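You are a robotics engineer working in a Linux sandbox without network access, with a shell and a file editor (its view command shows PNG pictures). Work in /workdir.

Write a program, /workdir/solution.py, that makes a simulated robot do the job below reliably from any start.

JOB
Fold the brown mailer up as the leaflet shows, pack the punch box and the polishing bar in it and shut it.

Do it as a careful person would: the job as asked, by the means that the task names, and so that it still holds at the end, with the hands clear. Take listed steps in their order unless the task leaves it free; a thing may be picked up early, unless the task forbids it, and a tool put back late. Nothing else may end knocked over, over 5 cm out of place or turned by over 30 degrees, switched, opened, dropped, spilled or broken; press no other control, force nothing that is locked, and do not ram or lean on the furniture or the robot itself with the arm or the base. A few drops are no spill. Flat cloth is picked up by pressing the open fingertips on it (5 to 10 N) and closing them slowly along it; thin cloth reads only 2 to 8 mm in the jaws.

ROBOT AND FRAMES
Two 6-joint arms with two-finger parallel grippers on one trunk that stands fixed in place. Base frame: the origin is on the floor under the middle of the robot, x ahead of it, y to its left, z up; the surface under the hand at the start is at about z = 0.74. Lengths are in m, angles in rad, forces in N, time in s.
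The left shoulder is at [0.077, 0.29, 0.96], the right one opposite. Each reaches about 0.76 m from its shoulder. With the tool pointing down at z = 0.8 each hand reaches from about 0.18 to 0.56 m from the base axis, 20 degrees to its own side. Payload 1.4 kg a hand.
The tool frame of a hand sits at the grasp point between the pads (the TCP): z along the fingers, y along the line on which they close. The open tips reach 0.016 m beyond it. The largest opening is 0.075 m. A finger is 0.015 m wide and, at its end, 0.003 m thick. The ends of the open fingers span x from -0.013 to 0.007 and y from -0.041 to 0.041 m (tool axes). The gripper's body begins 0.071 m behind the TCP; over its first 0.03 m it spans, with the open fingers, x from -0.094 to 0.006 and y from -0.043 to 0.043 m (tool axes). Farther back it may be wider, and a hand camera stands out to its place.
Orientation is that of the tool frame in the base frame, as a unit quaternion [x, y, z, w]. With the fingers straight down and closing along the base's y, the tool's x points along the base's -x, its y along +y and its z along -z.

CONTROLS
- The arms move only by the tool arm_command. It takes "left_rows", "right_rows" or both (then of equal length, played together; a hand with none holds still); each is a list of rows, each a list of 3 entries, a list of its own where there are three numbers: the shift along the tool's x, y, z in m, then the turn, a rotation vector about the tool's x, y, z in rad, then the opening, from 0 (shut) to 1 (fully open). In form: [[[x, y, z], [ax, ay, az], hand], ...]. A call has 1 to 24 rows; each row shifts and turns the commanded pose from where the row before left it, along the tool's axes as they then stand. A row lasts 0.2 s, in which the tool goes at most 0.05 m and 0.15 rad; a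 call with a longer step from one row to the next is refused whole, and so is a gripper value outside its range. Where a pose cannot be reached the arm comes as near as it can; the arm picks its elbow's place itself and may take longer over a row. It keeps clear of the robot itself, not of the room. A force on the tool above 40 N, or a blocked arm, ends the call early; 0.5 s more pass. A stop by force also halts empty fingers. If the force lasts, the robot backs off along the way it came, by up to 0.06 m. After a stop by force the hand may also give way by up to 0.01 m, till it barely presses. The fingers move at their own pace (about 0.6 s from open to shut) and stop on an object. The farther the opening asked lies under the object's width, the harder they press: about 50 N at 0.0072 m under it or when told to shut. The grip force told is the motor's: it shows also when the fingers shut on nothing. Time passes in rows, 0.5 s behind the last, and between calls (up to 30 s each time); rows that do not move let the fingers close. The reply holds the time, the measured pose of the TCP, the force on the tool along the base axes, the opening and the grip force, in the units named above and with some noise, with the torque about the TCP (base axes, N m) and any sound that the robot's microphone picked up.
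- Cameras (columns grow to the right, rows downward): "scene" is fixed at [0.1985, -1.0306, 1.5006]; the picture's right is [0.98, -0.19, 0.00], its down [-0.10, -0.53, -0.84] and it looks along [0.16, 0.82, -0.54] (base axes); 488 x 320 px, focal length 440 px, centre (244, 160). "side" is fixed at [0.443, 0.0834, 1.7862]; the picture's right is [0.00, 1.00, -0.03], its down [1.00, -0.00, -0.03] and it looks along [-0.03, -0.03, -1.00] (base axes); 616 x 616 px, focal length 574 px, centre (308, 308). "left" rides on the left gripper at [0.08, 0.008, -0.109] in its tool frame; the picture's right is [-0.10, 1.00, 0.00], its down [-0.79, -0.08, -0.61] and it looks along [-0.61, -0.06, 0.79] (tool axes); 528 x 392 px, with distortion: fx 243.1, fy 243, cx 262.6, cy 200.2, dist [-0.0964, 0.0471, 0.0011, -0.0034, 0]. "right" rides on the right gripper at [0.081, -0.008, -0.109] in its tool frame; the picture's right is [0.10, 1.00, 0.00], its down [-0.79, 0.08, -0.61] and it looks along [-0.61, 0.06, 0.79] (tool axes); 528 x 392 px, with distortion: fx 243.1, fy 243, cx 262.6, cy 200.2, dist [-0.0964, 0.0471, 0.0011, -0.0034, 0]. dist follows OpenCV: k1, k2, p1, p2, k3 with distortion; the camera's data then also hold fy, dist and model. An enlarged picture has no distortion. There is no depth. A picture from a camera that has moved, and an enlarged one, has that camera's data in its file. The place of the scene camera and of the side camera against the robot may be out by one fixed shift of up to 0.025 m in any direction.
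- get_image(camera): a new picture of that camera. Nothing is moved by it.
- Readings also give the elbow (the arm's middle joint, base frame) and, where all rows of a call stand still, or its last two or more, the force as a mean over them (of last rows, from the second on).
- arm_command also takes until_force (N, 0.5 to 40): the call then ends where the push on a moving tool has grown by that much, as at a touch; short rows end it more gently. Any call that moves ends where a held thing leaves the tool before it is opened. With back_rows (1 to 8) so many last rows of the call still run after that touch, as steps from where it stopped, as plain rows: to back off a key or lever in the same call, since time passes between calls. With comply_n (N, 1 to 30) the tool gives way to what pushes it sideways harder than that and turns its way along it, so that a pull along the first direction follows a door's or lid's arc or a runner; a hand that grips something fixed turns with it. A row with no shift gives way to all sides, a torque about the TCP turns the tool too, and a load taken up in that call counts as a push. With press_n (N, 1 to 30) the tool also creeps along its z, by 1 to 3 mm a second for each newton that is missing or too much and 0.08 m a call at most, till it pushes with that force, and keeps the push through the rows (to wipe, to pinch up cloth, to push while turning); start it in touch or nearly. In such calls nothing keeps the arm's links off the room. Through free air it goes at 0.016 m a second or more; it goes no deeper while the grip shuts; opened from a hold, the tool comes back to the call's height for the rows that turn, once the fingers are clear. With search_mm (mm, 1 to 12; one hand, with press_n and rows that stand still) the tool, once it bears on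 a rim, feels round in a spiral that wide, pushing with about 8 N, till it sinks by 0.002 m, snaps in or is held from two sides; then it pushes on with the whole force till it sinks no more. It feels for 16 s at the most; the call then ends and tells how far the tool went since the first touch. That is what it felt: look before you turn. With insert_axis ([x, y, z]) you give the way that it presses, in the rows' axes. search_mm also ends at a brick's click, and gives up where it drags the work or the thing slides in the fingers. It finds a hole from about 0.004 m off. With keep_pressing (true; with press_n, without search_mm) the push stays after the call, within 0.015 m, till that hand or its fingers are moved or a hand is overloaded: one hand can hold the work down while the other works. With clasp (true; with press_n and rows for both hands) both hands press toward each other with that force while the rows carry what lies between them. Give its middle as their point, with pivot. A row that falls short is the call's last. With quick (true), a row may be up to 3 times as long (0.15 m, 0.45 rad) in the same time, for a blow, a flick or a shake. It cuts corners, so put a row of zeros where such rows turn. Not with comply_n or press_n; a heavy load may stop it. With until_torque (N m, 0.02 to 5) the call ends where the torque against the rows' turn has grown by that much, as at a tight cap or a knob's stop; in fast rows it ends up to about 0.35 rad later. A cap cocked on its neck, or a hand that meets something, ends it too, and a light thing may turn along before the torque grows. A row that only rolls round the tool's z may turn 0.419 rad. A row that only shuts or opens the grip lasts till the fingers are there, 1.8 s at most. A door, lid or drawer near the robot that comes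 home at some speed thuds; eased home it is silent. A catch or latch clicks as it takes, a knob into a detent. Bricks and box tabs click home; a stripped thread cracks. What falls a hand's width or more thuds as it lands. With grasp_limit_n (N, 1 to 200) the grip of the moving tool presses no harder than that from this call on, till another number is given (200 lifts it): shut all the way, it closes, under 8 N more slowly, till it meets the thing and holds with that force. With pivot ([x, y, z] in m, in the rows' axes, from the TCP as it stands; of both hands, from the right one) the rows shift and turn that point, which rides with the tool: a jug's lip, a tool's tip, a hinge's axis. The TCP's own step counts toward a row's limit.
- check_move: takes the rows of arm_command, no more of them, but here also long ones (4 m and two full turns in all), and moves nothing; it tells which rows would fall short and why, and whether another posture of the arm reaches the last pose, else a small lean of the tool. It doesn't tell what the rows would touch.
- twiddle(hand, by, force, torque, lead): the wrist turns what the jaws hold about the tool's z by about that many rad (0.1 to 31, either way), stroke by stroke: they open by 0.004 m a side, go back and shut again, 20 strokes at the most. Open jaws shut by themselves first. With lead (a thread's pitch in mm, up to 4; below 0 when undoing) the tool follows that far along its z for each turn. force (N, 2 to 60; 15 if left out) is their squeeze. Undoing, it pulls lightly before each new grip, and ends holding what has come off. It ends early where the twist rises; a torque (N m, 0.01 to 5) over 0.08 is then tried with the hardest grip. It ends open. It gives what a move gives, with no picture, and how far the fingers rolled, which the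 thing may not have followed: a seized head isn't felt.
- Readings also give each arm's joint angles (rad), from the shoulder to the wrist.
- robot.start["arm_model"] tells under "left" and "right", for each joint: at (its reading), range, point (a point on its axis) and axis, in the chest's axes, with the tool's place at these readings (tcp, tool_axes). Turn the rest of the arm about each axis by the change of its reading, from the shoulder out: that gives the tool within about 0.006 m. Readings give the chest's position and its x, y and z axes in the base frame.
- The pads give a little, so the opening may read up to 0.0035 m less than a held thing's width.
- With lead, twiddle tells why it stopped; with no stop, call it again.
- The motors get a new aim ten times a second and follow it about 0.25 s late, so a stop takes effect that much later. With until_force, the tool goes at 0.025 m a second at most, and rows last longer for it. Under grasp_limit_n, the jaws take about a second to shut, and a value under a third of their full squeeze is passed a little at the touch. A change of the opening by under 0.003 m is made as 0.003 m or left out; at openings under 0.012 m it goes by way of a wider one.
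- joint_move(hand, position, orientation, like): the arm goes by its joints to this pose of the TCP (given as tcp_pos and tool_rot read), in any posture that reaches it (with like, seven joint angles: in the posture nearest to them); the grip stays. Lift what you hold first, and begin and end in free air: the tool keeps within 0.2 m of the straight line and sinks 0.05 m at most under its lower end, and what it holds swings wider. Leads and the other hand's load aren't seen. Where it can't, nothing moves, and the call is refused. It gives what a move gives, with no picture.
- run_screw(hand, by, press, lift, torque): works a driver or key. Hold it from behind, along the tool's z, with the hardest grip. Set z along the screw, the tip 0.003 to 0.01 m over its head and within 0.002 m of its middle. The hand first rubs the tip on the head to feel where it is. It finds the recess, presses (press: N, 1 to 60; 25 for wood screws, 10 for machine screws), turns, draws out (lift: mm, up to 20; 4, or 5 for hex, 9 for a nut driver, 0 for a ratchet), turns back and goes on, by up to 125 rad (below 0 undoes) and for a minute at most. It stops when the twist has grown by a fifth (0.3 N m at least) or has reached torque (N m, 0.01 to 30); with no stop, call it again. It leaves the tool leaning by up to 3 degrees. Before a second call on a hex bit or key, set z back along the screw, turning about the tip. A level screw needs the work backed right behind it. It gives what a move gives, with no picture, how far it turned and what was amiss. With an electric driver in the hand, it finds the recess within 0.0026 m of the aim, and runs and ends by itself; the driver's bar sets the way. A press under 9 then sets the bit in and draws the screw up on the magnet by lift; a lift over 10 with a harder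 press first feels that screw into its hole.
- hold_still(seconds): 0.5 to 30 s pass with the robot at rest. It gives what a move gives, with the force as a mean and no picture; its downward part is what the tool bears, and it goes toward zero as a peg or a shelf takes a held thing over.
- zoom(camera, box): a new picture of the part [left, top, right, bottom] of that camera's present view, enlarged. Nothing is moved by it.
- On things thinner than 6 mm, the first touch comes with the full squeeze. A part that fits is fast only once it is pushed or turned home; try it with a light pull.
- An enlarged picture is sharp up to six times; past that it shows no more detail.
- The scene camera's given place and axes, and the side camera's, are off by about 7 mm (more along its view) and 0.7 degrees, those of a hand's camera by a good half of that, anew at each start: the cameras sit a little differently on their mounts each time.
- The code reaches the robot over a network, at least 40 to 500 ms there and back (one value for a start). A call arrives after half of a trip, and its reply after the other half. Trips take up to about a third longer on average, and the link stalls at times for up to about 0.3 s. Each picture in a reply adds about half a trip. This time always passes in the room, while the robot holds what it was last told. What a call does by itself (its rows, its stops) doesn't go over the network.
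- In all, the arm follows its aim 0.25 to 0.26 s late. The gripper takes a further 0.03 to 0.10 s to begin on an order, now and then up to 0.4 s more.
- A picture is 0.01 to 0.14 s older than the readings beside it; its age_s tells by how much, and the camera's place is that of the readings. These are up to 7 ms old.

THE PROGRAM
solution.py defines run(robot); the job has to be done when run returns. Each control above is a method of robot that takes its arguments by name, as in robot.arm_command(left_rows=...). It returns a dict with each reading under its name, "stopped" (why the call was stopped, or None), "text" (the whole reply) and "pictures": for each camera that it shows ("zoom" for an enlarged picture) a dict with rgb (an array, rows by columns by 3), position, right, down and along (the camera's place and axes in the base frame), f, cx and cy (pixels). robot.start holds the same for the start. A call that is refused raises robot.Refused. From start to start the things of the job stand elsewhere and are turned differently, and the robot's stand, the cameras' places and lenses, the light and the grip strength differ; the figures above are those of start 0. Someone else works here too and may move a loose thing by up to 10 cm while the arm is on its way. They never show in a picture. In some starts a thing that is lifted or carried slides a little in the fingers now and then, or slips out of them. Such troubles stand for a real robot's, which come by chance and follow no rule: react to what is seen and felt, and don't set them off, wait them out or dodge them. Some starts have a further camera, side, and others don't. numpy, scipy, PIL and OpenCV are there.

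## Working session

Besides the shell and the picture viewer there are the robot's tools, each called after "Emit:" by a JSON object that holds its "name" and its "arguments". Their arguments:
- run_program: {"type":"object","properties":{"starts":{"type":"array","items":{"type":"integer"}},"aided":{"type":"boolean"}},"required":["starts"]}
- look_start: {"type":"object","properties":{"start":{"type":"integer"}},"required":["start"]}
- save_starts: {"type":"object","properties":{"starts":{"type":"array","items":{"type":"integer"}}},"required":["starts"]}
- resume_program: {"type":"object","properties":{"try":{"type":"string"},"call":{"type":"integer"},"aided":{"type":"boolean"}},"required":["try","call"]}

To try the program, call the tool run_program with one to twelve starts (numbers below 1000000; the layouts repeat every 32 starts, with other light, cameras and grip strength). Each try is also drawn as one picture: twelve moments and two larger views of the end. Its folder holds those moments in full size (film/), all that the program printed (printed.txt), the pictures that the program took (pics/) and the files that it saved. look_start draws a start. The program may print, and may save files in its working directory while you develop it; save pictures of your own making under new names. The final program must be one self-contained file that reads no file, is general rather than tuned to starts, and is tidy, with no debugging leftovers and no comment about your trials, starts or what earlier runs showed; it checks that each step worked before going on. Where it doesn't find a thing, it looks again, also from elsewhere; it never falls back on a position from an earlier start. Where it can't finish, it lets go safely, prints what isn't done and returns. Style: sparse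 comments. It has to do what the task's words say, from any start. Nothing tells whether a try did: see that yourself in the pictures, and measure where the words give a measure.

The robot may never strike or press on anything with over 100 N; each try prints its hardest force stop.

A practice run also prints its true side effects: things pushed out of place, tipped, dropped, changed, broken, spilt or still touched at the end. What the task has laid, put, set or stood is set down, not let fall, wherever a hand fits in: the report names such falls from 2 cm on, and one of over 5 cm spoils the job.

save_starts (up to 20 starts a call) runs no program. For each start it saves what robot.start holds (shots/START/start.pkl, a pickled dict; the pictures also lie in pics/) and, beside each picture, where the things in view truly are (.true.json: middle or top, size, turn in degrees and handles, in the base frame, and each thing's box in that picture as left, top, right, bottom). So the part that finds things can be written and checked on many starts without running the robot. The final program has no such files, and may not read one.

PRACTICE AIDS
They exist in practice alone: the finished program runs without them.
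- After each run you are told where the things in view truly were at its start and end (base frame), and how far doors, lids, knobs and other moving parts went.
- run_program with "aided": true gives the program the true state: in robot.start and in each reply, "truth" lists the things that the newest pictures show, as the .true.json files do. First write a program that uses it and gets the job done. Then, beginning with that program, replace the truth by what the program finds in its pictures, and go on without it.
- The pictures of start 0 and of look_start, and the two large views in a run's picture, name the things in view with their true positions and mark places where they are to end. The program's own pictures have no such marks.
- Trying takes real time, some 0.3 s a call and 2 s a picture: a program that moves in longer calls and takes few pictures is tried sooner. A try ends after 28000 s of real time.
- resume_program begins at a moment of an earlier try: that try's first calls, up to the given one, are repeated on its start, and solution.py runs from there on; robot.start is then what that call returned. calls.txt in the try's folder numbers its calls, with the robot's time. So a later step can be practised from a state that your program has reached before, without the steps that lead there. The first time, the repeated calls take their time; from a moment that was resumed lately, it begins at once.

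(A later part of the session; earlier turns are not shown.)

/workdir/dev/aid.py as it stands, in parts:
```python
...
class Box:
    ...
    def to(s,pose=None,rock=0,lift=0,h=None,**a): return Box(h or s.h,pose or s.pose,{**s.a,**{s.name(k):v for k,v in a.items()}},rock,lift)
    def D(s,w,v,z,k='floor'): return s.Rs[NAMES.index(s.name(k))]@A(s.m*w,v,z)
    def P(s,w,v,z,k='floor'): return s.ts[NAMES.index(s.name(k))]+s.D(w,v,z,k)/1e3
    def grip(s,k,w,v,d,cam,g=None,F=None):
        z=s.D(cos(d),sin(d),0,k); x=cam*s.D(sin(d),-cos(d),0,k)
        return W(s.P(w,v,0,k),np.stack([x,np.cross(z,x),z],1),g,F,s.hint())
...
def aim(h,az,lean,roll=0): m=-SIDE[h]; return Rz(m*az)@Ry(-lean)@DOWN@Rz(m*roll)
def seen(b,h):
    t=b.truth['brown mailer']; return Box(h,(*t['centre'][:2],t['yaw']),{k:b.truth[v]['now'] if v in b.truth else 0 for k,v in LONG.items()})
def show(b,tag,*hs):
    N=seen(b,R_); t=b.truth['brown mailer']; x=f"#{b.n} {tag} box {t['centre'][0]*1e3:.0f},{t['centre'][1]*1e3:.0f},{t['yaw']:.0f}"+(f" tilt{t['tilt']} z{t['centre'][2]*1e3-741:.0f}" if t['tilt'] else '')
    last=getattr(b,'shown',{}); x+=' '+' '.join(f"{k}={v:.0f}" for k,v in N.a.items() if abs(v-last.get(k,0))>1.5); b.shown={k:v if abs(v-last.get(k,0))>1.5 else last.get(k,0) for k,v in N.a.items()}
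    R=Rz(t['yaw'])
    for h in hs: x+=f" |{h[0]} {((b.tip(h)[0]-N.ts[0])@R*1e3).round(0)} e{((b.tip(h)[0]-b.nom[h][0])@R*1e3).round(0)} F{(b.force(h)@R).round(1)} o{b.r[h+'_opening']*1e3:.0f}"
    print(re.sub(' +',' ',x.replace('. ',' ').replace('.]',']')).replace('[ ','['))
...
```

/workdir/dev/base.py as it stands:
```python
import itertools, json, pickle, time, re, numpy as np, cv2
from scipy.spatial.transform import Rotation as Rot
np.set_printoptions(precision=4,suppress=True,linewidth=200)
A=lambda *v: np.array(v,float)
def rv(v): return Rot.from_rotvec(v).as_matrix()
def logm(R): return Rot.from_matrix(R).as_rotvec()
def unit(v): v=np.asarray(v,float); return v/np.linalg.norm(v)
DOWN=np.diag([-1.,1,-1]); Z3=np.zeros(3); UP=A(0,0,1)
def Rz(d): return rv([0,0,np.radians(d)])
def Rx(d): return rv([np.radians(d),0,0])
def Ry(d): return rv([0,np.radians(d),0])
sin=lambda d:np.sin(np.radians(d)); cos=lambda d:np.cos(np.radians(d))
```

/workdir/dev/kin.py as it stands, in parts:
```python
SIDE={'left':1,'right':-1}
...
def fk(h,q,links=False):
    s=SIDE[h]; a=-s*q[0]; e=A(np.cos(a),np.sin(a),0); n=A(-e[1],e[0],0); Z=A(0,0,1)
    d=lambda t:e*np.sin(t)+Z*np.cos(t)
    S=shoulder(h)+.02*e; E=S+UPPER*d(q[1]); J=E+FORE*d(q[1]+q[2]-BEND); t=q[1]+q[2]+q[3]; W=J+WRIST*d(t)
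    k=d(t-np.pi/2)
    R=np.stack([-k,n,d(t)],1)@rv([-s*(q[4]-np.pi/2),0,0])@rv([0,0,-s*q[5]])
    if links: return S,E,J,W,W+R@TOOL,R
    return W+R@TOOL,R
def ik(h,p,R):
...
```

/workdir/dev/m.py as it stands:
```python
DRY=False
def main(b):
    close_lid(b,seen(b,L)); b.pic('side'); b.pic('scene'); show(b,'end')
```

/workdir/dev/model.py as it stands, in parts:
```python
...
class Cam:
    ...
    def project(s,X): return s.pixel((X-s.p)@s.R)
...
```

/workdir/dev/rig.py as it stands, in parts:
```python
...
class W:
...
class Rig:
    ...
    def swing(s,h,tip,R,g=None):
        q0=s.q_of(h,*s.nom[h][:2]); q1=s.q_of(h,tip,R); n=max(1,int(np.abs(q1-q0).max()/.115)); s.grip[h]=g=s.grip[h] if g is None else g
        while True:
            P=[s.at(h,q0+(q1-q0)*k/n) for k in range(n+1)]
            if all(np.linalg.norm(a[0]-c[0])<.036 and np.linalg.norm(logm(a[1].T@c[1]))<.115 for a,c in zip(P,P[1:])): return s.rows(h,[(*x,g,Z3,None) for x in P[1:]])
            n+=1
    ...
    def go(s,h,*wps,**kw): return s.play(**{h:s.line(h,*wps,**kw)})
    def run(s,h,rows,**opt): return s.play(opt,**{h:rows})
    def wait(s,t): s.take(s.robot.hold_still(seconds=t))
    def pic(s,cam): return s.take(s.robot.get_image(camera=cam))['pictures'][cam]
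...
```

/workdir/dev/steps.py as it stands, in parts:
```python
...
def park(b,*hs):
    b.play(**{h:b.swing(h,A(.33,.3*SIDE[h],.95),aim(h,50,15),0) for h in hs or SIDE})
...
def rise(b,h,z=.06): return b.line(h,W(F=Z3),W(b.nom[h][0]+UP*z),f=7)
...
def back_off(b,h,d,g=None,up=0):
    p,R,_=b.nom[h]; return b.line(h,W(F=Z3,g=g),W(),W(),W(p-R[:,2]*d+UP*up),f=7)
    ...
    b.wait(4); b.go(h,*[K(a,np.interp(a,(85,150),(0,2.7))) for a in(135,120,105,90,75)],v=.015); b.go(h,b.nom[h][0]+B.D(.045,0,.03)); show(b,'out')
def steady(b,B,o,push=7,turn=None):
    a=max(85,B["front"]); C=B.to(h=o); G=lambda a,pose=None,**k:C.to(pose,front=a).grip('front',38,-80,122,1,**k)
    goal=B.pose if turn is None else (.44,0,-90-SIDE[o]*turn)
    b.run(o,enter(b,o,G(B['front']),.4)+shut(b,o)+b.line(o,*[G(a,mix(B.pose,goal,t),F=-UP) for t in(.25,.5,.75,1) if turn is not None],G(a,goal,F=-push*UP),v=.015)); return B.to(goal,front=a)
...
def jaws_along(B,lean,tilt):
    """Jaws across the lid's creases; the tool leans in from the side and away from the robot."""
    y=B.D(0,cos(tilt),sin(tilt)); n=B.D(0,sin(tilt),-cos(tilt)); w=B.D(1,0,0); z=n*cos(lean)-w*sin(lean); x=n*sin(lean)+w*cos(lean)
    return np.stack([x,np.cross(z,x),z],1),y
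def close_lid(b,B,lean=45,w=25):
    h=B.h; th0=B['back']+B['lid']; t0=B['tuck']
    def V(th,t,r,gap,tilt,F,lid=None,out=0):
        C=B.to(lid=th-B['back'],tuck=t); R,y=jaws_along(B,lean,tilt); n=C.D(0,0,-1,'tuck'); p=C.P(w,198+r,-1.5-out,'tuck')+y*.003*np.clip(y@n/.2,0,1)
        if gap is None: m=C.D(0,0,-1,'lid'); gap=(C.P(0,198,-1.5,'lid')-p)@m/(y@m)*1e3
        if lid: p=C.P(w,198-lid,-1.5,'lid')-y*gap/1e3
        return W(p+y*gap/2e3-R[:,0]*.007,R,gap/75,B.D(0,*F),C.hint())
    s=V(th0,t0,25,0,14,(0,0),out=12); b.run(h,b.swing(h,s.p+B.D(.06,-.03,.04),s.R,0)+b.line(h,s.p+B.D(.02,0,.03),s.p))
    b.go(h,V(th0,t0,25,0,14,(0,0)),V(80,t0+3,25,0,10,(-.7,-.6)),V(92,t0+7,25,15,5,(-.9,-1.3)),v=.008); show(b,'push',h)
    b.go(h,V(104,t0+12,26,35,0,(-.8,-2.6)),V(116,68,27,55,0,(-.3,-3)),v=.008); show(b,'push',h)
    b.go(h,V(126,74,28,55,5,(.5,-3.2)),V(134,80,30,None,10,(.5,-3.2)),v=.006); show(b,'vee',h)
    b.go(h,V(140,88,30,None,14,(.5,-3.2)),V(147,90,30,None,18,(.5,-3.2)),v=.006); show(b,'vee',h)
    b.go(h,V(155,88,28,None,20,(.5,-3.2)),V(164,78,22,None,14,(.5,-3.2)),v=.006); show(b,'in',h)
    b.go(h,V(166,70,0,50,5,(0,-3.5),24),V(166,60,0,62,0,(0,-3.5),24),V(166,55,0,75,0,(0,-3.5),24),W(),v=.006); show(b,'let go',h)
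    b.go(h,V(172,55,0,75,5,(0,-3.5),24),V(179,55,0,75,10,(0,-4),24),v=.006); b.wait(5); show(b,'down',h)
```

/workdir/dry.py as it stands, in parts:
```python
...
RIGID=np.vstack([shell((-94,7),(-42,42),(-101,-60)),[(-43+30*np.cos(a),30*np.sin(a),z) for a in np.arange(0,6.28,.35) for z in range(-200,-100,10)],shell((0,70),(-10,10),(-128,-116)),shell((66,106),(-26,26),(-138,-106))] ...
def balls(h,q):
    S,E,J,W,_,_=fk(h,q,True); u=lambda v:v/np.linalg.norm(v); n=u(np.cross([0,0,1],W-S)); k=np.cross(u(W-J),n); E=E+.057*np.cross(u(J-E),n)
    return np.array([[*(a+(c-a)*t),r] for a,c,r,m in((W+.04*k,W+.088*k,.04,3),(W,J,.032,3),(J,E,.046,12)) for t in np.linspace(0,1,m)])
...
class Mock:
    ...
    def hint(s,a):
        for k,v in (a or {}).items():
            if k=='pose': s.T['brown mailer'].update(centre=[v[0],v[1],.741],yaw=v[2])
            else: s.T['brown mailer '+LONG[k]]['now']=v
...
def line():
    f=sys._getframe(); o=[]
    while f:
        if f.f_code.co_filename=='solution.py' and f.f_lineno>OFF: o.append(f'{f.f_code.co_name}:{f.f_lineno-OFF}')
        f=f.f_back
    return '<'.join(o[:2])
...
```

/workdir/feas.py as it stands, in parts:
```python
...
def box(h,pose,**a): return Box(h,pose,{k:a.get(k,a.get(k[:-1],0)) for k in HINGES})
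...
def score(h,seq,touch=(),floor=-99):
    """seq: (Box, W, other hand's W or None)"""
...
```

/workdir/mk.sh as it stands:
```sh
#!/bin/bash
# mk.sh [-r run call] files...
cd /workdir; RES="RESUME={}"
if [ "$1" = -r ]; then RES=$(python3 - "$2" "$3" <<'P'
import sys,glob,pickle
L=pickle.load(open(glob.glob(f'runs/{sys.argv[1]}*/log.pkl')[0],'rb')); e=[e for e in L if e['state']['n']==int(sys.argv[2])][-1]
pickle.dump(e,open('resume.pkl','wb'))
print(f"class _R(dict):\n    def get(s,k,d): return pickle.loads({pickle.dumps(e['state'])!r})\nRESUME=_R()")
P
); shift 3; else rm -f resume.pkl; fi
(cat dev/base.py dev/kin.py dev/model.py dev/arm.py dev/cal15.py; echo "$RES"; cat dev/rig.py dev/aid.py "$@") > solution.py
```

```bash
cd /workdir && cat > t.py <<'E'
exec(open('feas.py').read()); exec(open('dev/steps.py').read())
h=L
for turn in(0,15,30):
  for lean in(45,60,72):
    o=[]
    for th,t in((68,50),(85,70),(100,95),(115,100),(130,100),(147,100),(163,80)):
        B=box(h,(.44,0,-90+turn),front=89,fear=90,bear=90,outer=90,top=90,inner=90,back=60 if th<80 else 68,lid=th-(60 if th<80 else 68),wing=90,tuck=t)
        ok=[]
        for tilt in range(-70,41,5):
            R,y=jaws_along(B,lean,tilt); p=B.P(35,228,-2,'tuck')+y*.02-R[:,0]*.007
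            s,_=score(h,[(B,W(p,R,40/75),None)],('tuck','lid','wing'),8)
            if s>8: ok.append(tilt)
        o.append(f'{th}:{min(ok)}..{max(ok)}' if ok else f'{th}:-')
    print(turn,lean,*o)
E
time python3 t.py
```

```text
0 45 68:5..40 85:-5..40 100:-15..40 115:-20..40 130:-25..40 147:-30..40 163:-20..40
0 60 68:-5..40 85:-20..40 100:-25..40 115:-35..40 130:-40..40 147:-30..40 163:-10..30
0 72 68:-15..40 85:-25..40 100:-25..40 115:-30..40 130:-30..40 147:-25..40 163:-
15 45 68:-10..40 85:-25..40 100:-35..40 115:-40..40 130:-50..40 147:-40..40 163:-20..40
15 60 68:-30..40 85:-55..40 100:-55..40 115:-55..40 130:-55..40 147:-30..40 163:-10..30
15 72 68:-40..40 85:-45..40 100:-50..40 115:-50..40 130:-55..40 147:-25..35 163:-
30 45 68:-40..40 85:-60..40 100:-65..40 115:-65..40 130:-65..40 147:-40..40 163:-20..40
30 60 68:-60..40 85:-60..40 100:-65..40 115:-70..40 130:-60..40 147:-30..40 163:-10..30
30 72 68:-70..40 85:-70..40 100:-70..40 115:-70..40 130:-55..40 147:-25..25 163:-
real	0m3.870s
user	0m3.882s
sys	0m0.072s
```

```bash
cd /workdir && python3 - <<'E'
s=open('dev/steps.py').read(); s=s[:s.index('def close_lid(')]
s=s.replace("def steady(b,B,o,push=7,turn=None):","def steady(b,B,o,push=7,turn=None,d=122,v=-80):").replace("C.to(pose,front=a).grip('front',38,-80,122,1,**k)\n    goal","C.to(pose,front=a).grip('front',38,v,d,1,**k)\n    goal")
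s+='''def vee(B,th,t,r,gap,tilt,F,lid=None,out=0,lean=55,w=30,back=69):
    C=B.to(back=back,lid=th-back,tuck=t); R,y=jaws_along(B,lean,tilt); n=C.D(0,0,-1,'tuck'); p=C.P(w,198+r,-1.5-out,'tuck')+y*.003*np.clip(-y@n/.2,0,1)
    if gap is None: m=C.D(0,0,-1,'lid'); gap=(C.P(0,198,-1.5,'lid')-p)@m/(y@m)*1e3
    if lid: p=C.P(w,198-lid,-1.5,'lid')-y*gap/1e3
    return W(p+y*gap/2e3-R[:,0]*.007,R,gap/75,C.D(0,-F[1],F[0],'lid'),C.hint())
def close_lid(b,B):
    h=B.h; o=OTHER[h]; B=steady(b,B,o,turn=22,d=136,v=-88); show(b,'steady',o); b0=B['back']; th0=b0+B['lid']; t0=B['tuck']; V=lambda *a,**k:vee(B,*a,**k)
    s=V(th0,t0,27,44,-32,(0,0),out=12,back=b0); b.run(h,b.swing(h,s.p+B.D(.06,-.02,.03),s.R,s.g)+b.line(h,s.p+B.D(.02,0,.02),s.p))
    b.go(h,V(th0,t0,27,44,-32,(0,0),back=b0),V(80,t0+6,27,44,-34,(.6,.7),back=max(b0,65)),V(90,t0+17,28,44,-35,(.8,1.7)),v=.008); show(b,'push',h)
    b.go(h,V(97,82,29,None,-35,(1,3)),V(104,95,30,None,-27,(1.8,3.8)),v=.006); show(b,'vee',h)
    b.go(h,V(115,98,30,None,-16,(2,3.8)),V(126,100,30,None,-6,(2,3.8)),v=.008); show(b,'vee',h)
    b.run(o,back_off(b,o,.07,.3)+b.swing(o,A(.33,.3*SIDE[o],.95),aim(o,50,15),0)); show(b,'alone',h)
    b.go(h,V(137,100,30,None,5,(2,3.5)),V(146,100,30,None,14,(2,3.3)),v=.006); show(b,'vee',h)
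    b.go(h,V(154,94,28,None,18,(2.2,2.8),lean=50),V(165,80,22,None,14,(2.6,1.5),lean=45),v=.006); show(b,'in',h)
    V=lambda *a,**k:vee(B,*a,lean=45,**k)
    b.go(h,V(167,75,0,48,3,(3.5,.5),26),V(167,70,0,62,-2,(3.5,.5),26),V(167,70,0,75,-2,(3.5,.5),24),W(),v=.006); show(b,'let go',h)
    b.go(h,V(173,70,0,75,4,(3.5,.3),28),V(179,66,0,75,12,(4,0),38),v=.006); b.wait(5); show(b,'down',h)
E
python3 - <<'E'
import re
s=open('/workdir/dev/steps.py').read()
print('def vee' in s)
E
```

```text
False  File "<stdin>", line 3
    s+='''def vee(B,th,t,r,gap,tilt,F,lid=None,out=0,lean=55,w=30,back=69):
       ^
SyntaxError: unterminated triple-quoted string literal (detected at line 19)
```

```bash
cd /workdir && python3 - <<'E'
s=open('dev/steps.py').read(); s=s[:s.index('def close_lid(')]
s=s.replace("def steady(b,B,o,push=7,turn=None):","def steady(b,B,o,push=7,turn=None,d=122,v=-80):").replace("C.to(pose,front=a).grip('front',38,-80,122,1,**k)\n    goal","C.to(pose,front=a).grip('front',38,v,d,1,**k)\n    goal")
open('dev/steps.py','w').write(s)
E
cat >> dev/steps.py <<'E'
def vee(B,th,t,r,gap,tilt,F,lid=None,out=0,lean=55,w=30,back=69):
    C=B.to(back=back,lid=th-back,tuck=t); R,y=jaws_along(B,lean,tilt); n=C.D(0,0,-1,'tuck'); p=C.P(w,198+r,-1.5-out,'tuck')+y*.003*np.clip(y@n/.2,0,1)
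    if gap is None: m=C.D(0,0,-1,'lid'); gap=(C.P(0,198,-1.5,'lid')-p)@m/(y@m)*1e3
    if lid: p=C.P(w,198-lid,-1.5,'lid')-y*gap/1e3
    return W(p+y*gap/2e3-R[:,0]*.007,R,gap/75,C.D(0,-F[1],F[0],'lid'),C.hint())
def close_lid(b,B):
    h=B.h; o=OTHER[h]; B=steady(b,B,o,turn=22,d=136,v=-88); show(b,'steady',o); b0=B['back']; th0=b0+B['lid']; t0=B['tuck']; V=lambda *a,**k:vee(B,*a,**k)
    s=V(th0,t0,27,44,-32,(0,0),out=12,back=b0); b.run(h,b.swing(h,s.p+B.D(.06,-.02,.03),s.R,s.g)+b.line(h,s.p+B.D(.02,0,.02),s.p))
    b.go(h,V(th0,t0,27,44,-32,(0,0),back=b0),V(80,t0+6,27,44,-34,(.6,.7),back=max(b0,65)),V(90,t0+17,28,44,-35,(.8,1.7)),v=.008); show(b,'push',h)
    b.go(h,V(97,82,29,None,-35,(1,3)),V(104,95,30,None,-27,(1.8,3.8)),v=.006); show(b,'vee',h)
    b.go(h,V(115,98,30,None,-16,(2,3.8)),V(126,100,30,None,-6,(2,3.8)),v=.008); show(b,'vee',h)
    b.run(o,back_off(b,o,.07,.3)+b.swing(o,A(.33,.3*SIDE[o],.95),aim(o,50,15),0)); show(b,'alone',h)
    b.go(h,V(137,100,30,None,5,(2,3.5)),V(146,100,30,None,14,(2,3.3)),v=.006); show(b,'vee',h)
    b.go(h,V(154,94,28,None,18,(2.2,2.8),lean=50),V(165,80,22,None,14,(2.6,1.5),lean=45),v=.006); show(b,'in',h)
    V=lambda *a,**k:vee(B,*a,lean=45,**k)
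    b.go(h,V(167,75,0,48,3,(3.5,.5),26),V(167,70,0,62,-2,(3.5,.5),26),V(167,70,0,75,-2,(3.5,.5),24),W(),v=.006); show(b,'let go',h)
    b.go(h,V(173,70,0,75,4,(3.5,.3),28),V(179,66,0,75,12,(4,0),38),v=.006); b.wait(5); show(b,'down',h)
E
./mk.sh -r 046 227 dev/steps.py dev/m.py && FIN=1 python3 dry.py 15
```

```text
dry ok 11 calls 554 scall 1 steady:76<close_lid:156: r fin-front 0
call 2 steady:76<close_lid:156: r fin-front 0
call 3 close_lid:157<main:169: r fin-front 0
call 4 close_lid:158<main:169: r fin-front 0, l fin-tuck 0
call 5 close_lid:159<main:169: r fin-front 0, l fin-tuck 0
call 6 close_lid:160<main:169: r fin-front 0, l fin-lid 0
call 8 close_lid:162<main:169: l fin-lid 0
```

Emit:
{"name": "resume_program", "arguments": {"try": "046_start15", "call": 227, "aided": true}}

```text
start 15: the program ran to its end; ended at 555 s after 14 calls; force stops 0; side effects: mailer lid is still touched; picture: runs/048_start15/film.png
truly, at the start (base frame, m): brown mailer middle [0.432, 0.01, 0.741], turned -82.0 degrees; punch box middle [0.43, 0.319, 0.748], turned -140.0 degrees; brown mailer inside top [0.436, 0.011, 0.743], turned -82.0 degrees; polishing bar middle [0.533, -0.288, 0.748], turned -51.0 degrees; brown mailer left front ear middle [0.343, 0.093, 0.741], turned to -0.0 degrees (shut 90.0, open 0.0); brown mailer left outer wall middle [0.416, 0.117, 0.741], turned to -0.0 degrees (shut 90.0, open 0.0); brown mailer left wall top middle [0.411, 0.149, 0.741], turned to -0.0 degrees (shut 90.0, open 0.0); brown mailer left inner wall middle [0.407, 0.181, 0.741], turned to -0.0 degrees (shut 90.0, open 0.0); brown mailer front wall middle [0.356, -0.001, 0.741], turned to 0.0 degrees (shut 90.0, open 0.0); brown mailer left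 back ear middle [0.493, 0.116, 0.741], turned to 0.0 degrees (shut 90.0, open 0.0); brown mailer right front ear middle [0.372, -0.096, 0.741], turned to -0.0 degrees (shut 90.0, open 0.0); brown mailer back wall middle [0.509, 0.021, 0.741], turned to -0.0 degrees (shut 90.0, open 0.0); brown mailer right outer wall middle [0.448, -0.097, 0.741], turned to -0.0 degrees (shut 90.0, open 0.0); brown mailer left lid wing middle [0.57, 0.12, 0.741], turned to 0.0 degrees (shut 90.0, open 0.0); brown mailer right wall top middle [0.453, -0.129, 0.741], turned to -0.0 degrees (shut 90.0, open 0.0); brown mailer right back ear middle [0.521, -0.073, 0.741], turned to 0.0 degrees (shut 90.0, open 0.0)
truly, at the end (base frame, m): brown mailer middle [0.449, 0.001, 0.741], turned -64.0 degrees; polishing bar middle [0.448, -0.005, 0.768], turned 113.0 degrees; brown mailer tuck flap middle [0.422, -0.012, 0.806], turned to 77.6 degrees (shut 90.0, open 0.0); brown mailer left wall top middle [0.416, 0.069, 0.8], turned to 89.0 degrees (shut 90.0, open 0.0); brown mailer lid middle [0.473, 0.013, 0.812], turned to 91.5 degrees (shut 90.0, open 0.0); brown mailer left lid wing middle [0.437, 0.069, 0.792], turned to 91.9 degrees (shut 90.0, open 0.0); brown mailer left inner wall middle [0.418, 0.065, 0.772], turned to 90.3 degrees (shut 90.0, open 0.0); brown mailer front wall middle [0.407, -0.02, 0.771], turned to 89.3 degrees (shut 90.0, open 0.0); brown mailer left outer wall middle [0.415, 0.072, 0.771], turned to 89.5 degrees (shut 90.0, open 0.0); brown mailer left back ear middle [0.451, 0.086, 0.775], turned to 89.2 degrees (shut 90.0, open 0.0); brown mailer back wall middle [0.502, 0.027, 0.769], turned to 68.5 degrees (shut 90.0, open 0.0); brown mailer right lid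 wing middle [0.496, -0.049, 0.792], turned to 92.5 degrees (shut 90.0, open 0.0); brown mailer right wall top middle [0.483, -0.066, 0.801], turned to 87.3 degrees (shut 90.0, open 0.0); brown mailer right inner wall middle [0.481, -0.063, 0.772], turned to 92.0 degrees (shut 90.0, open 0.0); brown mailer right outer wall middle [0.484, -0.069, 0.771], turned to 89.5 degrees (shut 90.0, open 0.0); brown mailer right back ear middle [0.517, -0.049, 0.775], turned to 89.2 degrees (shut 90.0, open 0.0)
truly, parts that move: brown mailer left front ear turns from 90 (shut) to 0 (open) degrees: -0 at the start, -0 to -0 on the way, -0 at the end; brown mailer left outer wall turns from 90 (shut) to 0 (open) degrees: -0 at the start, -0 to 89.5 on the way, 89.5 at the end; brown mailer left wall top turns from 90 (shut) to 0 (open) degrees: -0 at the start, -0 to 89.1 on the way, 89 at the end; brown mailer left inner wall turns from 90 (shut) to 0 (open) degrees: -0 at the start, -0 to 90.3 on the way, 90.3 at the end; brown mailer front wall turns from 90 (shut) to 0 (open) degrees: 0 at the start, 0 to 89.4 on the way, 89.3 at the end; brown mailer left back ear turns from 90 (shut) to 0 (open) degrees: 0 at the start, 0 to 89.2 on the way, 89.2 at the end; brown mailer right front ear turns from 90 (shut) to 0 (open) degrees: -0 at the start, -0 to -0 on the way, -0 at the end; brown mailer back wall turns from 90 (shut) to 0 (open) degrees: -0 at the start, -0 to 68.7 on the way, 68.5 at the end
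#229 steady box 440,2,-68 front=89 back=59 lid=7 tuck=50 fearL=89 bearL=89 outerL=90 topL=89 innerL=90 wingL=92 fearR=89 bearR=89 outerR=90 topR=87 innerR=92 wingR=93 |r [40 -49 38] e[0 -0 -3] F[0.5 -0.3 -5.3] o3
#231 push box 440,2,-68 back=68 lid=26 tuck=59 |l [-25 64 148] e[-1 0 -3] F[0.8 -0.7 -1.7] o44
#232 vee box 440,2,-68 lid=48 tuck=72 |l [-26 33 130] e[-2 -5 -2] F[1.5 0.1 -5.6] o40
#233 vee box 440,2,-68 lid=69 tuck=85 |l [-27 9 104] e[-3 -5 -8] F[-0.4 1.2 -3.6] o43
#234 alone box 444,3,-65 back=66 |l [-28 8 103] e[-4 -3 -9] F[-0.4 0.9 -3 ] o44
#235 vee box 444,3,-65 lid=89 tuck=80 |l [-30 -7 81] e[-5 -2 -9] F[-0.3 1.6 -2 ] o41
#236 in box 449,1,-64 back=68 lid=92 tuck=78 |l [-28 -12 73] e[1 4 3] F[1.1 0.9 -5 ] o48
#237 let go box 449,1,-64 |l [-29 -27 79] e[2 13 1] F[-0.6 -2.1 -2.3] o75
#239 down box 449,1,-64 |l [-23 -18 66] e[6 11 11] F[1.9 -0.6 -7.1] o75
#241 end box 449,1,-64
```

```bash
cd /workdir && cat > dev/m.py <<'E'
DRY=False
def main(b):
    B=seen(b,L); h=L; V=lambda k,a,F,tilt=0:vee(B,k+91,80,0,75,tilt,(F*sin(k),-F*cos(k)),a,lean=45,back=k,w=25)
    b.go(h,V(69,30,4),V(69,12,4),v=.006); show(b,'slid',h)
    for F in(7,10,14):
        b.go(h,V(72,12,F),W(),v=.004); show(b,'push',h)
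        if seen(b,L)['back']>74: break
    for k in(80,88): b.go(h,V(k,12,F*.7),W(),v=.004); show(b,'push',h)
    b.wait(8); show(b,'held',h); b.run(h,rise(b,h)); show(b,'free'); b.wait(10); park(b); b.pic('side'); b.pic('scene'); show(b,'end')
E
./mk.sh -r 048 241 dev/steps.py dev/m.py && FIN=1 python3 dry.py 15
```

```text
dry ok 8 calls 587 scall 1 main:170: l fin-lid 0
```

Emit:
{"name": "resume_program", "arguments": {"try": "048_start15", "call": 241, "aided": true}}

```text
start 15: the program ran to its end; ended at 588 s after 12 calls; force stops 0; side effects: none; picture: runs/049_start15/film.png
truly, at the start (base frame, m): brown mailer middle [0.432, 0.01, 0.741], turned -82.0 degrees; punch box middle [0.43, 0.319, 0.748], turned -140.0 degrees; brown mailer inside top [0.436, 0.011, 0.743], turned -82.0 degrees; polishing bar middle [0.533, -0.288, 0.748], turned -51.0 degrees; brown mailer left front ear middle [0.343, 0.093, 0.741], turned to -0.0 degrees (shut 90.0, open 0.0); brown mailer left outer wall middle [0.416, 0.117, 0.741], turned to -0.0 degrees (shut 90.0, open 0.0); brown mailer left wall top middle [0.411, 0.149, 0.741], turned to -0.0 degrees (shut 90.0, open 0.0); brown mailer left inner wall middle [0.407, 0.181, 0.741], turned to -0.0 degrees (shut 90.0, open 0.0); brown mailer front wall middle [0.356, -0.001, 0.741], turned to 0.0 degrees (shut 90.0, open 0.0); brown mailer left back ear middle [0.493, 0.116, 0.741], turned to 0.0 degrees (shut 90.0, open 0.0); brown mailer right front ear middle [0.372, -0.096, 0.741], turned to -0.0 degrees (shut 90.0, open 0.0); brown mailer back wall middle [0.509, 0.021, 0.741], turned to -0.0 degrees (shut 90.0, open 0.0); brown mailer right outer wall middle [0.448, -0.097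, 0.741], turned to -0.0 degrees (shut 90.0, open 0.0); brown mailer left lid wing middle [0.57, 0.12, 0.741], turned to 0.0 degrees (shut 90.0, open 0.0); brown mailer right wall top middle [0.453, -0.129, 0.741], turned to -0.0 degrees (shut 90.0, open 0.0); brown mailer right back ear middle [0.521, -0.073, 0.741], turned to 0.0 degrees (shut 90.0, open 0.0)
truly, at the end (base frame, m): brown mailer middle [0.445, -0.001, 0.741], turned -62.0 degrees; polishing bar middle [0.444, -0.007, 0.768], turned 115.0 degrees; brown mailer left wall top middle [0.41, 0.066, 0.801], turned to 83.2 degrees (shut 90.0, open 0.0); brown mailer left lid wing middle [0.428, 0.066, 0.79], turned to 91.8 degrees (shut 90.0, open 0.0); brown mailer left back ear middle [0.442, 0.083, 0.774], turned to 89.7 degrees (shut 90.0, open 0.0); brown mailer left outer wall middle [0.408, 0.069, 0.771], turned to 89.5 degrees (shut 90.0, open 0.0); brown mailer left inner wall middle [0.411, 0.062, 0.773], turned to 96.0 degrees (shut 90.0, open 0.0); brown mailer right wall top middle [0.481, -0.067, 0.801], turned to 83.3 degrees (shut 90.0, open 0.0); brown mailer right outer wall middle [0.482, -0.07, 0.771], turned to 89.5 degrees (shut 90.0, open 0.0); brown mailer tuck flap middle [0.416, -0.016, 0.801], turned to 80.3 degrees (shut 90.0, open 0.0); brown mailer right inner wall middle [0.479, -0.064, 0.773], turned to 96.0 degrees (shut 90.0, open 0.0); brown mailer right lid wing middle [0.491, -0.051, 0.79], turned to 92.5 degrees (shut 90.0, open 0.0); brown mailer front wall middle [0.403, -0.023, 0.771], turned to 89.3 degrees (shut 90.0, open 0.0); brown mailer lid middle [0.465, 0.01, 0.811], turned to 91.5 degrees (shut 90.0, open 0.0); brown mailer right back ear middle [0.513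, -0.049, 0.774], turned to 89.7 degrees (shut 90.0, open 0.0); brown mailer back wall middle [0.495, 0.026, 0.77], turned to 71.5 degrees (shut 90.0, open 0.0)
truly, parts that move: brown mailer left front ear turns from 90 (shut) to 0 (open) degrees: -0 at the start, -0 to -0 on the way, -0 at the end; brown mailer left outer wall turns from 90 (shut) to 0 (open) degrees: -0 at the start, -0 to 89.5 on the way, 89.5 at the end; brown mailer left wall top turns from 90 (shut) to 0 (open) degrees: -0 at the start, -0 to 89.1 on the way, 83.2 at the end; brown mailer left inner wall turns from 90 (shut) to 0 (open) degrees: -0 at the start, -0 to 96 on the way, 96 at the end; brown mailer front wall turns from 90 (shut) to 0 (open) degrees: 0 at the start, 0 to 89.4 on the way, 89.3 at the end; brown mailer left back ear turns from 90 (shut) to 0 (open) degrees: 0 at the start, 0 to 89.7 on the way, 89.7 at the end; brown mailer right front ear turns from 90 (shut) to 0 (open) degrees: -0 at the start, -0 to -0 on the way, -0 at the end; brown mailer back wall turns from 90 (shut) to 0 (open) degrees: -0 at the start, -0 to 71.6 on the way, 71.5 at the end
#242 slid box 445,-1,-62 front=89 back=69 lid=92 tuck=78 fearL=89 bearL=89 outerL=90 topL=89 innerL=90 wingL=92 fearR=89 bearR=89 outerR=90 topR=87 innerR=92 wingR=92 |l [-22 -43 85] e[-1 -5 -3] F[-1.1 -1.7 -2.3] o75
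#243 push box 445,-1,-62 |l [-23 -46 84] e[-2 -4 -2] F[-0 -3.3 -6 ] o75
#244 push box 445,-1,-62 |l [-23 -49 83] e[-2 -7 -3] F[-0.7 -4.9 -7.5] o75
#245 push box 445,-1,-62 back=70 tuck=79 |l [-24 -52 82] e[-3 -10 -4] F[-0.7 -6.9 -10.5] o75
#246 push box 445,-1,-62 topL=86 innerL=93 |l [-20 -48 79] e[2 5 2] F[0.2 -3.8 -10.1] o75
#247 push box 445,-1,-62 topR=85 innerR=94 |l [-17 -47 77] e[5 16 10] F[2.6 -2.2 -13 ] o75
#248 held box 445,-1,-62 topL=83 innerL=96 topR=83 innerR=96 |l [-17 -47 76] e[5 15 10] F[2.4 -2.2 -12.8] o75
#249 free box 445,-1,-62 
#253 end box 445,-1,-62
```

```bash
cd /workdir && for r in 035 036 037 038 039 040 041 042 043; do echo "== $r"; grep -E "front=|back=|EXTRA" runs/${r}_start15/printed.txt | sed -E 's/\|.*//' | cut -c1-170; done
```

```text
== 035
#59 steady box 433,3,-89 front=85 back=77 lid=18 
#70 bear box 434,4,-89 back=68 bearR=154 
#77 look box 434,4,-88 front=79
#78 steady box 436,6,-88 front=84 
#87 bear box 436,6,-88 tilt5 z4 front=89 back=78 bearL=36 
#88 bear box 437,6,-88 front=84 back=75 bearL=105 
#89 bear box 437,6,-88 back=68 bearL=158 
#96 look box 436,6,-88 front=78
== 036
#98 tilt box 439,4,-88 tilt17 z15 front=79 back=68 lid=18 fearL=95 bearL=91 fearR=94 bearR=89 
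#100 down box 439,8,-87 front=85 outerR=9 topR=6 innerR=5 
#105 alone box 436,7,-87 front=83 innerR=19 
== 037
#111 g11 box 436,8,-88 tilt1 z1 front=82 back=68 lid=17 fearL=95 bearL=91 fearR=90 bearR=90 outerR=90 topR=68 innerR=112 
== 038
EXTRA {'taken': ''}
#109 f6 box 437,8,-87 tilt1 z2 front=83 back=68 lid=17 fearL=95 bearL=91 fearR=89 bearR=89 outerR=89 topR=90 innerR=74 
EXTRA {'8.98 times; it has an f, cx and cy of its own': ''}
EXTRA {'8.98 times; it has an f, cx and cy of its own': ''}
EXTRA {'8.98 times; it has an f, cx and cy of its own': ''}
#117 p5 box 385,-2,-84 tilt28 z26 front=81 topR=74 innerR=97 
EXTRA {'8.75 times; it has an f, cx and cy of its own': ''}
== 039
#109 low box 443,9,-86 front=82 back=68 lid=17 fearL=95 bearL=91 fearR=89 bearR=89 outerR=89 topR=89 innerR=67 
#110 f18 box 443,14,-86 tilt1 z1 front=80 topR=71 innerR=109 
== 040
#120 p4 box 443,13,-86 front=80 back=68 lid=17 fearL=95 bearL=91 fearR=89 bearR=89 outerR=90 topR=78 innerR=102 
EXTRA {'heard': 'click'}
#125 free box 443,13,-86 front=88 
== 041
#128 look box 443,13,-86 front=88 back=68 lid=17 fearL=95 bearL=91 fearR=89 bearR=89 outerR=90 topR=88 innerR=91
#130 tilt box 443,15,-85 tilt16 z14 front=90 
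== 042
#152 in box 446,6,-84 front=88 back=68 lid=17 fearL=89 bearL=90 outerL=90 topL=70 innerL=108 fearR=89 bearR=89 outerR=90 topR=88 innerR=92 
EXTRA {'heard': 'click'}
== 043
#165 press box 446,4,-84 front=89 back=68 lid=17 fearL=89 bearL=90 outerL=90 topL=90 innerL=89 fearR=89 bearR=89 outerR=90 topR=88 innerR=92 
#171 tuck box 446,4,-84 back=64 lid=14 tuck=12 
#172 tuck box 446,4,-84 back=59 lid=9 tuck=36 
```

```bash
cd /workdir && cat runs/040_start15/printed.txt | cut -c1-200; echo; cat runs/042_start15/printed.txt | cut -c1-200; echo; cat runs/035_start15/printed.txt | cut -c1-160; python3 - <<'E'
import pickle
L=pickle.load(open('/workdir/runs/040_start15/log.pkl','rb'))
for e in L:
    t=e['state']['truth']; print(e['state']['n'],[t[k]['now'] for k in('front wall','right wall top','right inner wall','right front ear')])
E
```

```text
#120 p4 box 443,13,-86 front=80 back=68 lid=17 fearL=95 bearL=91 fearR=89 bearR=89 outerR=90 topR=78 innerR=102 |r [69 -1 62] e[-1 -1 -1] F[0.3 0.1 -5 ] o0
    89.5 77.7 101.5 40.6
EXTRA {'heard': 'click'}
#121 p10 box 443,13,-86 topR=80 innerR=99 |r [69 -2 60] e[-2 -2 -3] F[0.2 0.2 -10.7] o0
    89.4 80.5 98.7 41.0
#122 p16 box 443,13,-86 topR=83 innerR=96 |r [69 -2 59] e[-2 -2 -4] F[0.3 -0 -16.3] o0
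    89.4 83.0 96.3 40.7
#123 p22 box 443,13,-86 topR=86 innerR=94 |r [68 -3 58] e[-2 -3 -5] F[0.3 -0 -21.9] o0
    89.4 85.6 93.6 41.0
#124 p28 box 443,13,-86 topR=88 innerR=91 |r [69 -5 55] e[-1 -5 -8] F[0.3 -0.3 -27.1] o0
    89.4 87.9 91.4 40.4
#125 free box 443,13,-86 front=88 |r [70 -1 126] e[-1 -1 3] F[0.1 -0.1 -0.2] o0
    89.5 88.0 91.3 40.9

#152 in box 446,6,-84 front=88 back=68 lid=17 fearL=89 bearL=90 outerL=90 topL=70 innerL=108 fearR=89 bearR=89 outerR=90 topR=88 innerR=92 |l [-75 2 13] e[-1 2 -1] F[0.2 0 0.1] o22
    89.8 69.9 108.5 0.0
#153 lim6 box 447,3,-84 |l [-77 3 13] e[0 3 -1] F[0.2 -0.1 0.1] o9
    89.9 70.5 109.5 6.5
#154 open box 446,9,-85 innerL=96 |l [-71 1 13] e[1 3 -1] F[0.2 -0.1 0 ] o22
    88.8 69.7 96.1 0.5
#155 lim9 box 447,3,-84 innerL=111 |l [-77 2 13] e[1 3 -1] F[0.1 -0.1 0.1] o9
    90.0 69.1 111.0 19.5
#156 push box 447,3,-84 topL=73 innerL=108 |l [-78 -1 10] e[-1 -0 -4] F[-0.1 -0.2 -20.8] o9
    90.0 72.6 107.6 19.9
#158 open box 447,4,-84 topL=70 |l [-76 2 12] e[1 3 -2] F[0.1 -0.3 0.4] o23
    89.8 69.8 108.7 0.0
#159 lim12 box 447,3,-84 innerL=110 |l [-77 2 12] e[1 2 -2] F[0 -0.3 0.4] o9
    90.0 69.8 110.3 12.1
EXTRA {'heard': 'click'}
#160 push box 447,3,-84 topL=84 innerL=97 |l [-78 -2 5] e[-0 -1 -9] F[-0.5 -0.8 -18.6] o9
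    89.7 83.8 96.7 12.9
#162 open box 446,4,-84 |l [-76 1 8] e[0 1 -6] F[-0.1 -0.3 1.8] o22
    89.5 83.0 96.2 0.0

#59 steady box 433,3,-89 front=85 back=77 lid=18 |l [-41 -52 32] e[-2 -1 -1] F[0.4 -0 -7.2] o3
#61 fear box 434,4,-88 fearR=43 |r [102 -31 23] e[-1 8 6] F[-1.5 1.3 -0.4] o0
#62 fear box 434,4,-88 fearR=100 |r [73 -16 23] e[-5 -1 5] F[-2.1 0.4 -0.5] o0
#63 fear box 434,4,-88 fearR=162 |r [49 -35 20] e[-3 -9 -1] F[-1.3 -1.2 -0.1] o0
#66 out box 434,4,-88 fearR=94
#68 bear box 433,4,-89 tilt1 z2 bearR=45 |r [103 31 17] e[-5 -7 0] F[-1 -0.9 -0.1] o0
#69 bear box 433,4,-89 bearR=100 |r [72 21 23] e[-7 -3 4] F[-0.9 0.1 -0.1] o0
#70 bear box 434,4,-89 back=68 bearR=154 |r [48 33 17] e[-2 7 6] F[-1.9 2 -0.9] o0
#73 out box 434,4,-88 bearR=89
#77 look box 434,4,-88 front=79
#78 steady box 436,6,-88 front=84 |r [40 -52 34] e[0 1 2] F[-0.6 0.1 -8 ] o3
#80 fear box 437,6,-88 fearL=49 |l [-101 -28 23] e[1 10 5] F[2.8 2 -1.3] o0
#81 fear box 437,6,-88 fearL=104 |l [-72 -15 23] e[5 0 4] F[2.5 0.4 -1 ] o0
#82 fear box 437,6,-88 fearL=164 |l [-47 -36 20] e[3 -9 -1] F[0.8 -1.3 -0.2] o0
#85 out box 437,6,-88 fearL=95
#87 bear box 436,6,-88 tilt5 z4 front=89 back=78 bearL=36 |l [-101 37 20] e[4 -3 1] F[1.3 -1 0.1] o0
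#88 bear box 437,6,-88 front=84 back=75 bearL=105 |l [-71 23 27] e[6 -2 4] F[1.8 0.9 -0.2] o0
#89 bear box 437,6,-88 back=68 bearL=158 |l [-45 33 17] e[3 7 4] F[0.7 1.1 -0.6] o0
#92 out box 437,6,-88 bearL=91
#96 look box 436,6,-88 front=78
117 [80.2, 72.8, 106.2, 89.3]
118 [80.2, 72.8, 106.2, 89.3]
119 [80.2, 72.8, 106.2, 89.3]
120 [80.3, 77.7, 101.5, 89.3]
121 [80.4, 80.5, 98.7, 89.3]
122 [80.7, 83.0, 96.3, 89.3]
123 [81.2, 85.6, 93.6, 89.3]
124 [81.7, 87.9, 91.4, 89.3]
125 [87.7, 88.0, 91.3, 89.4]
126 [87.7, 88.0, 91.3, 89.4]
```

```bash
cd /workdir
cat > t.py <<'E'
exec(open('feas.py').read())
import glob
tiles=[]
for n in(0,3,7,12):
    S=pickle.load(open(f'shots/{n}/start.pkl','rb'))
    for cam in('scene',):
        c=Cam(S['pictures'][cam]); k=4; im=cv2.resize(c.rgb,None,fx=k,fy=k,interpolation=cv2.INTER_CUBIC); im=np.clip(255*(im/255)**.6,0,255).astype('u1')
        h=min(SIDE,key=lambda h:abs(SIDE[h]-np.sign(c.p[1]))); q=ik(h,A(*S[h+'_tcp_pos']),Rot.from_quat(S[h+'_tool_rot']).as_matrix()); Bs=balls(h,q)
        for x in Bs[:6]:
            u=(c.project(x[:3])+.5)*k; cv2.circle(im,tuple(u.astype(int)),int(k*c.f[0]*x[3]/np.linalg.norm(x[:3]-c.p)),(0,255,0),1)
        p,R=fk(h,q)
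        for x in(p+RIGID[::7]/1e3@R.T): cv2.circle(im,tuple(((c.project(x)+.5)*k).astype(int)),1,(255,0,0),-1)
        u=((c.project(Bs[3,:3])+.5)*k).astype(int); im=cv2.copyMakeBorder(im,300,300,300,300,0); tiles.append(im[u[1]+50:u[1]+650,u[0]:u[0]+600])
cv2.imwrite('pics/a.png',np.vstack([np.hstack(tiles[:2]),np.hstack(tiles[2:])])[...,::-1])
E
python3 t.py
```

```text
(no output)
```

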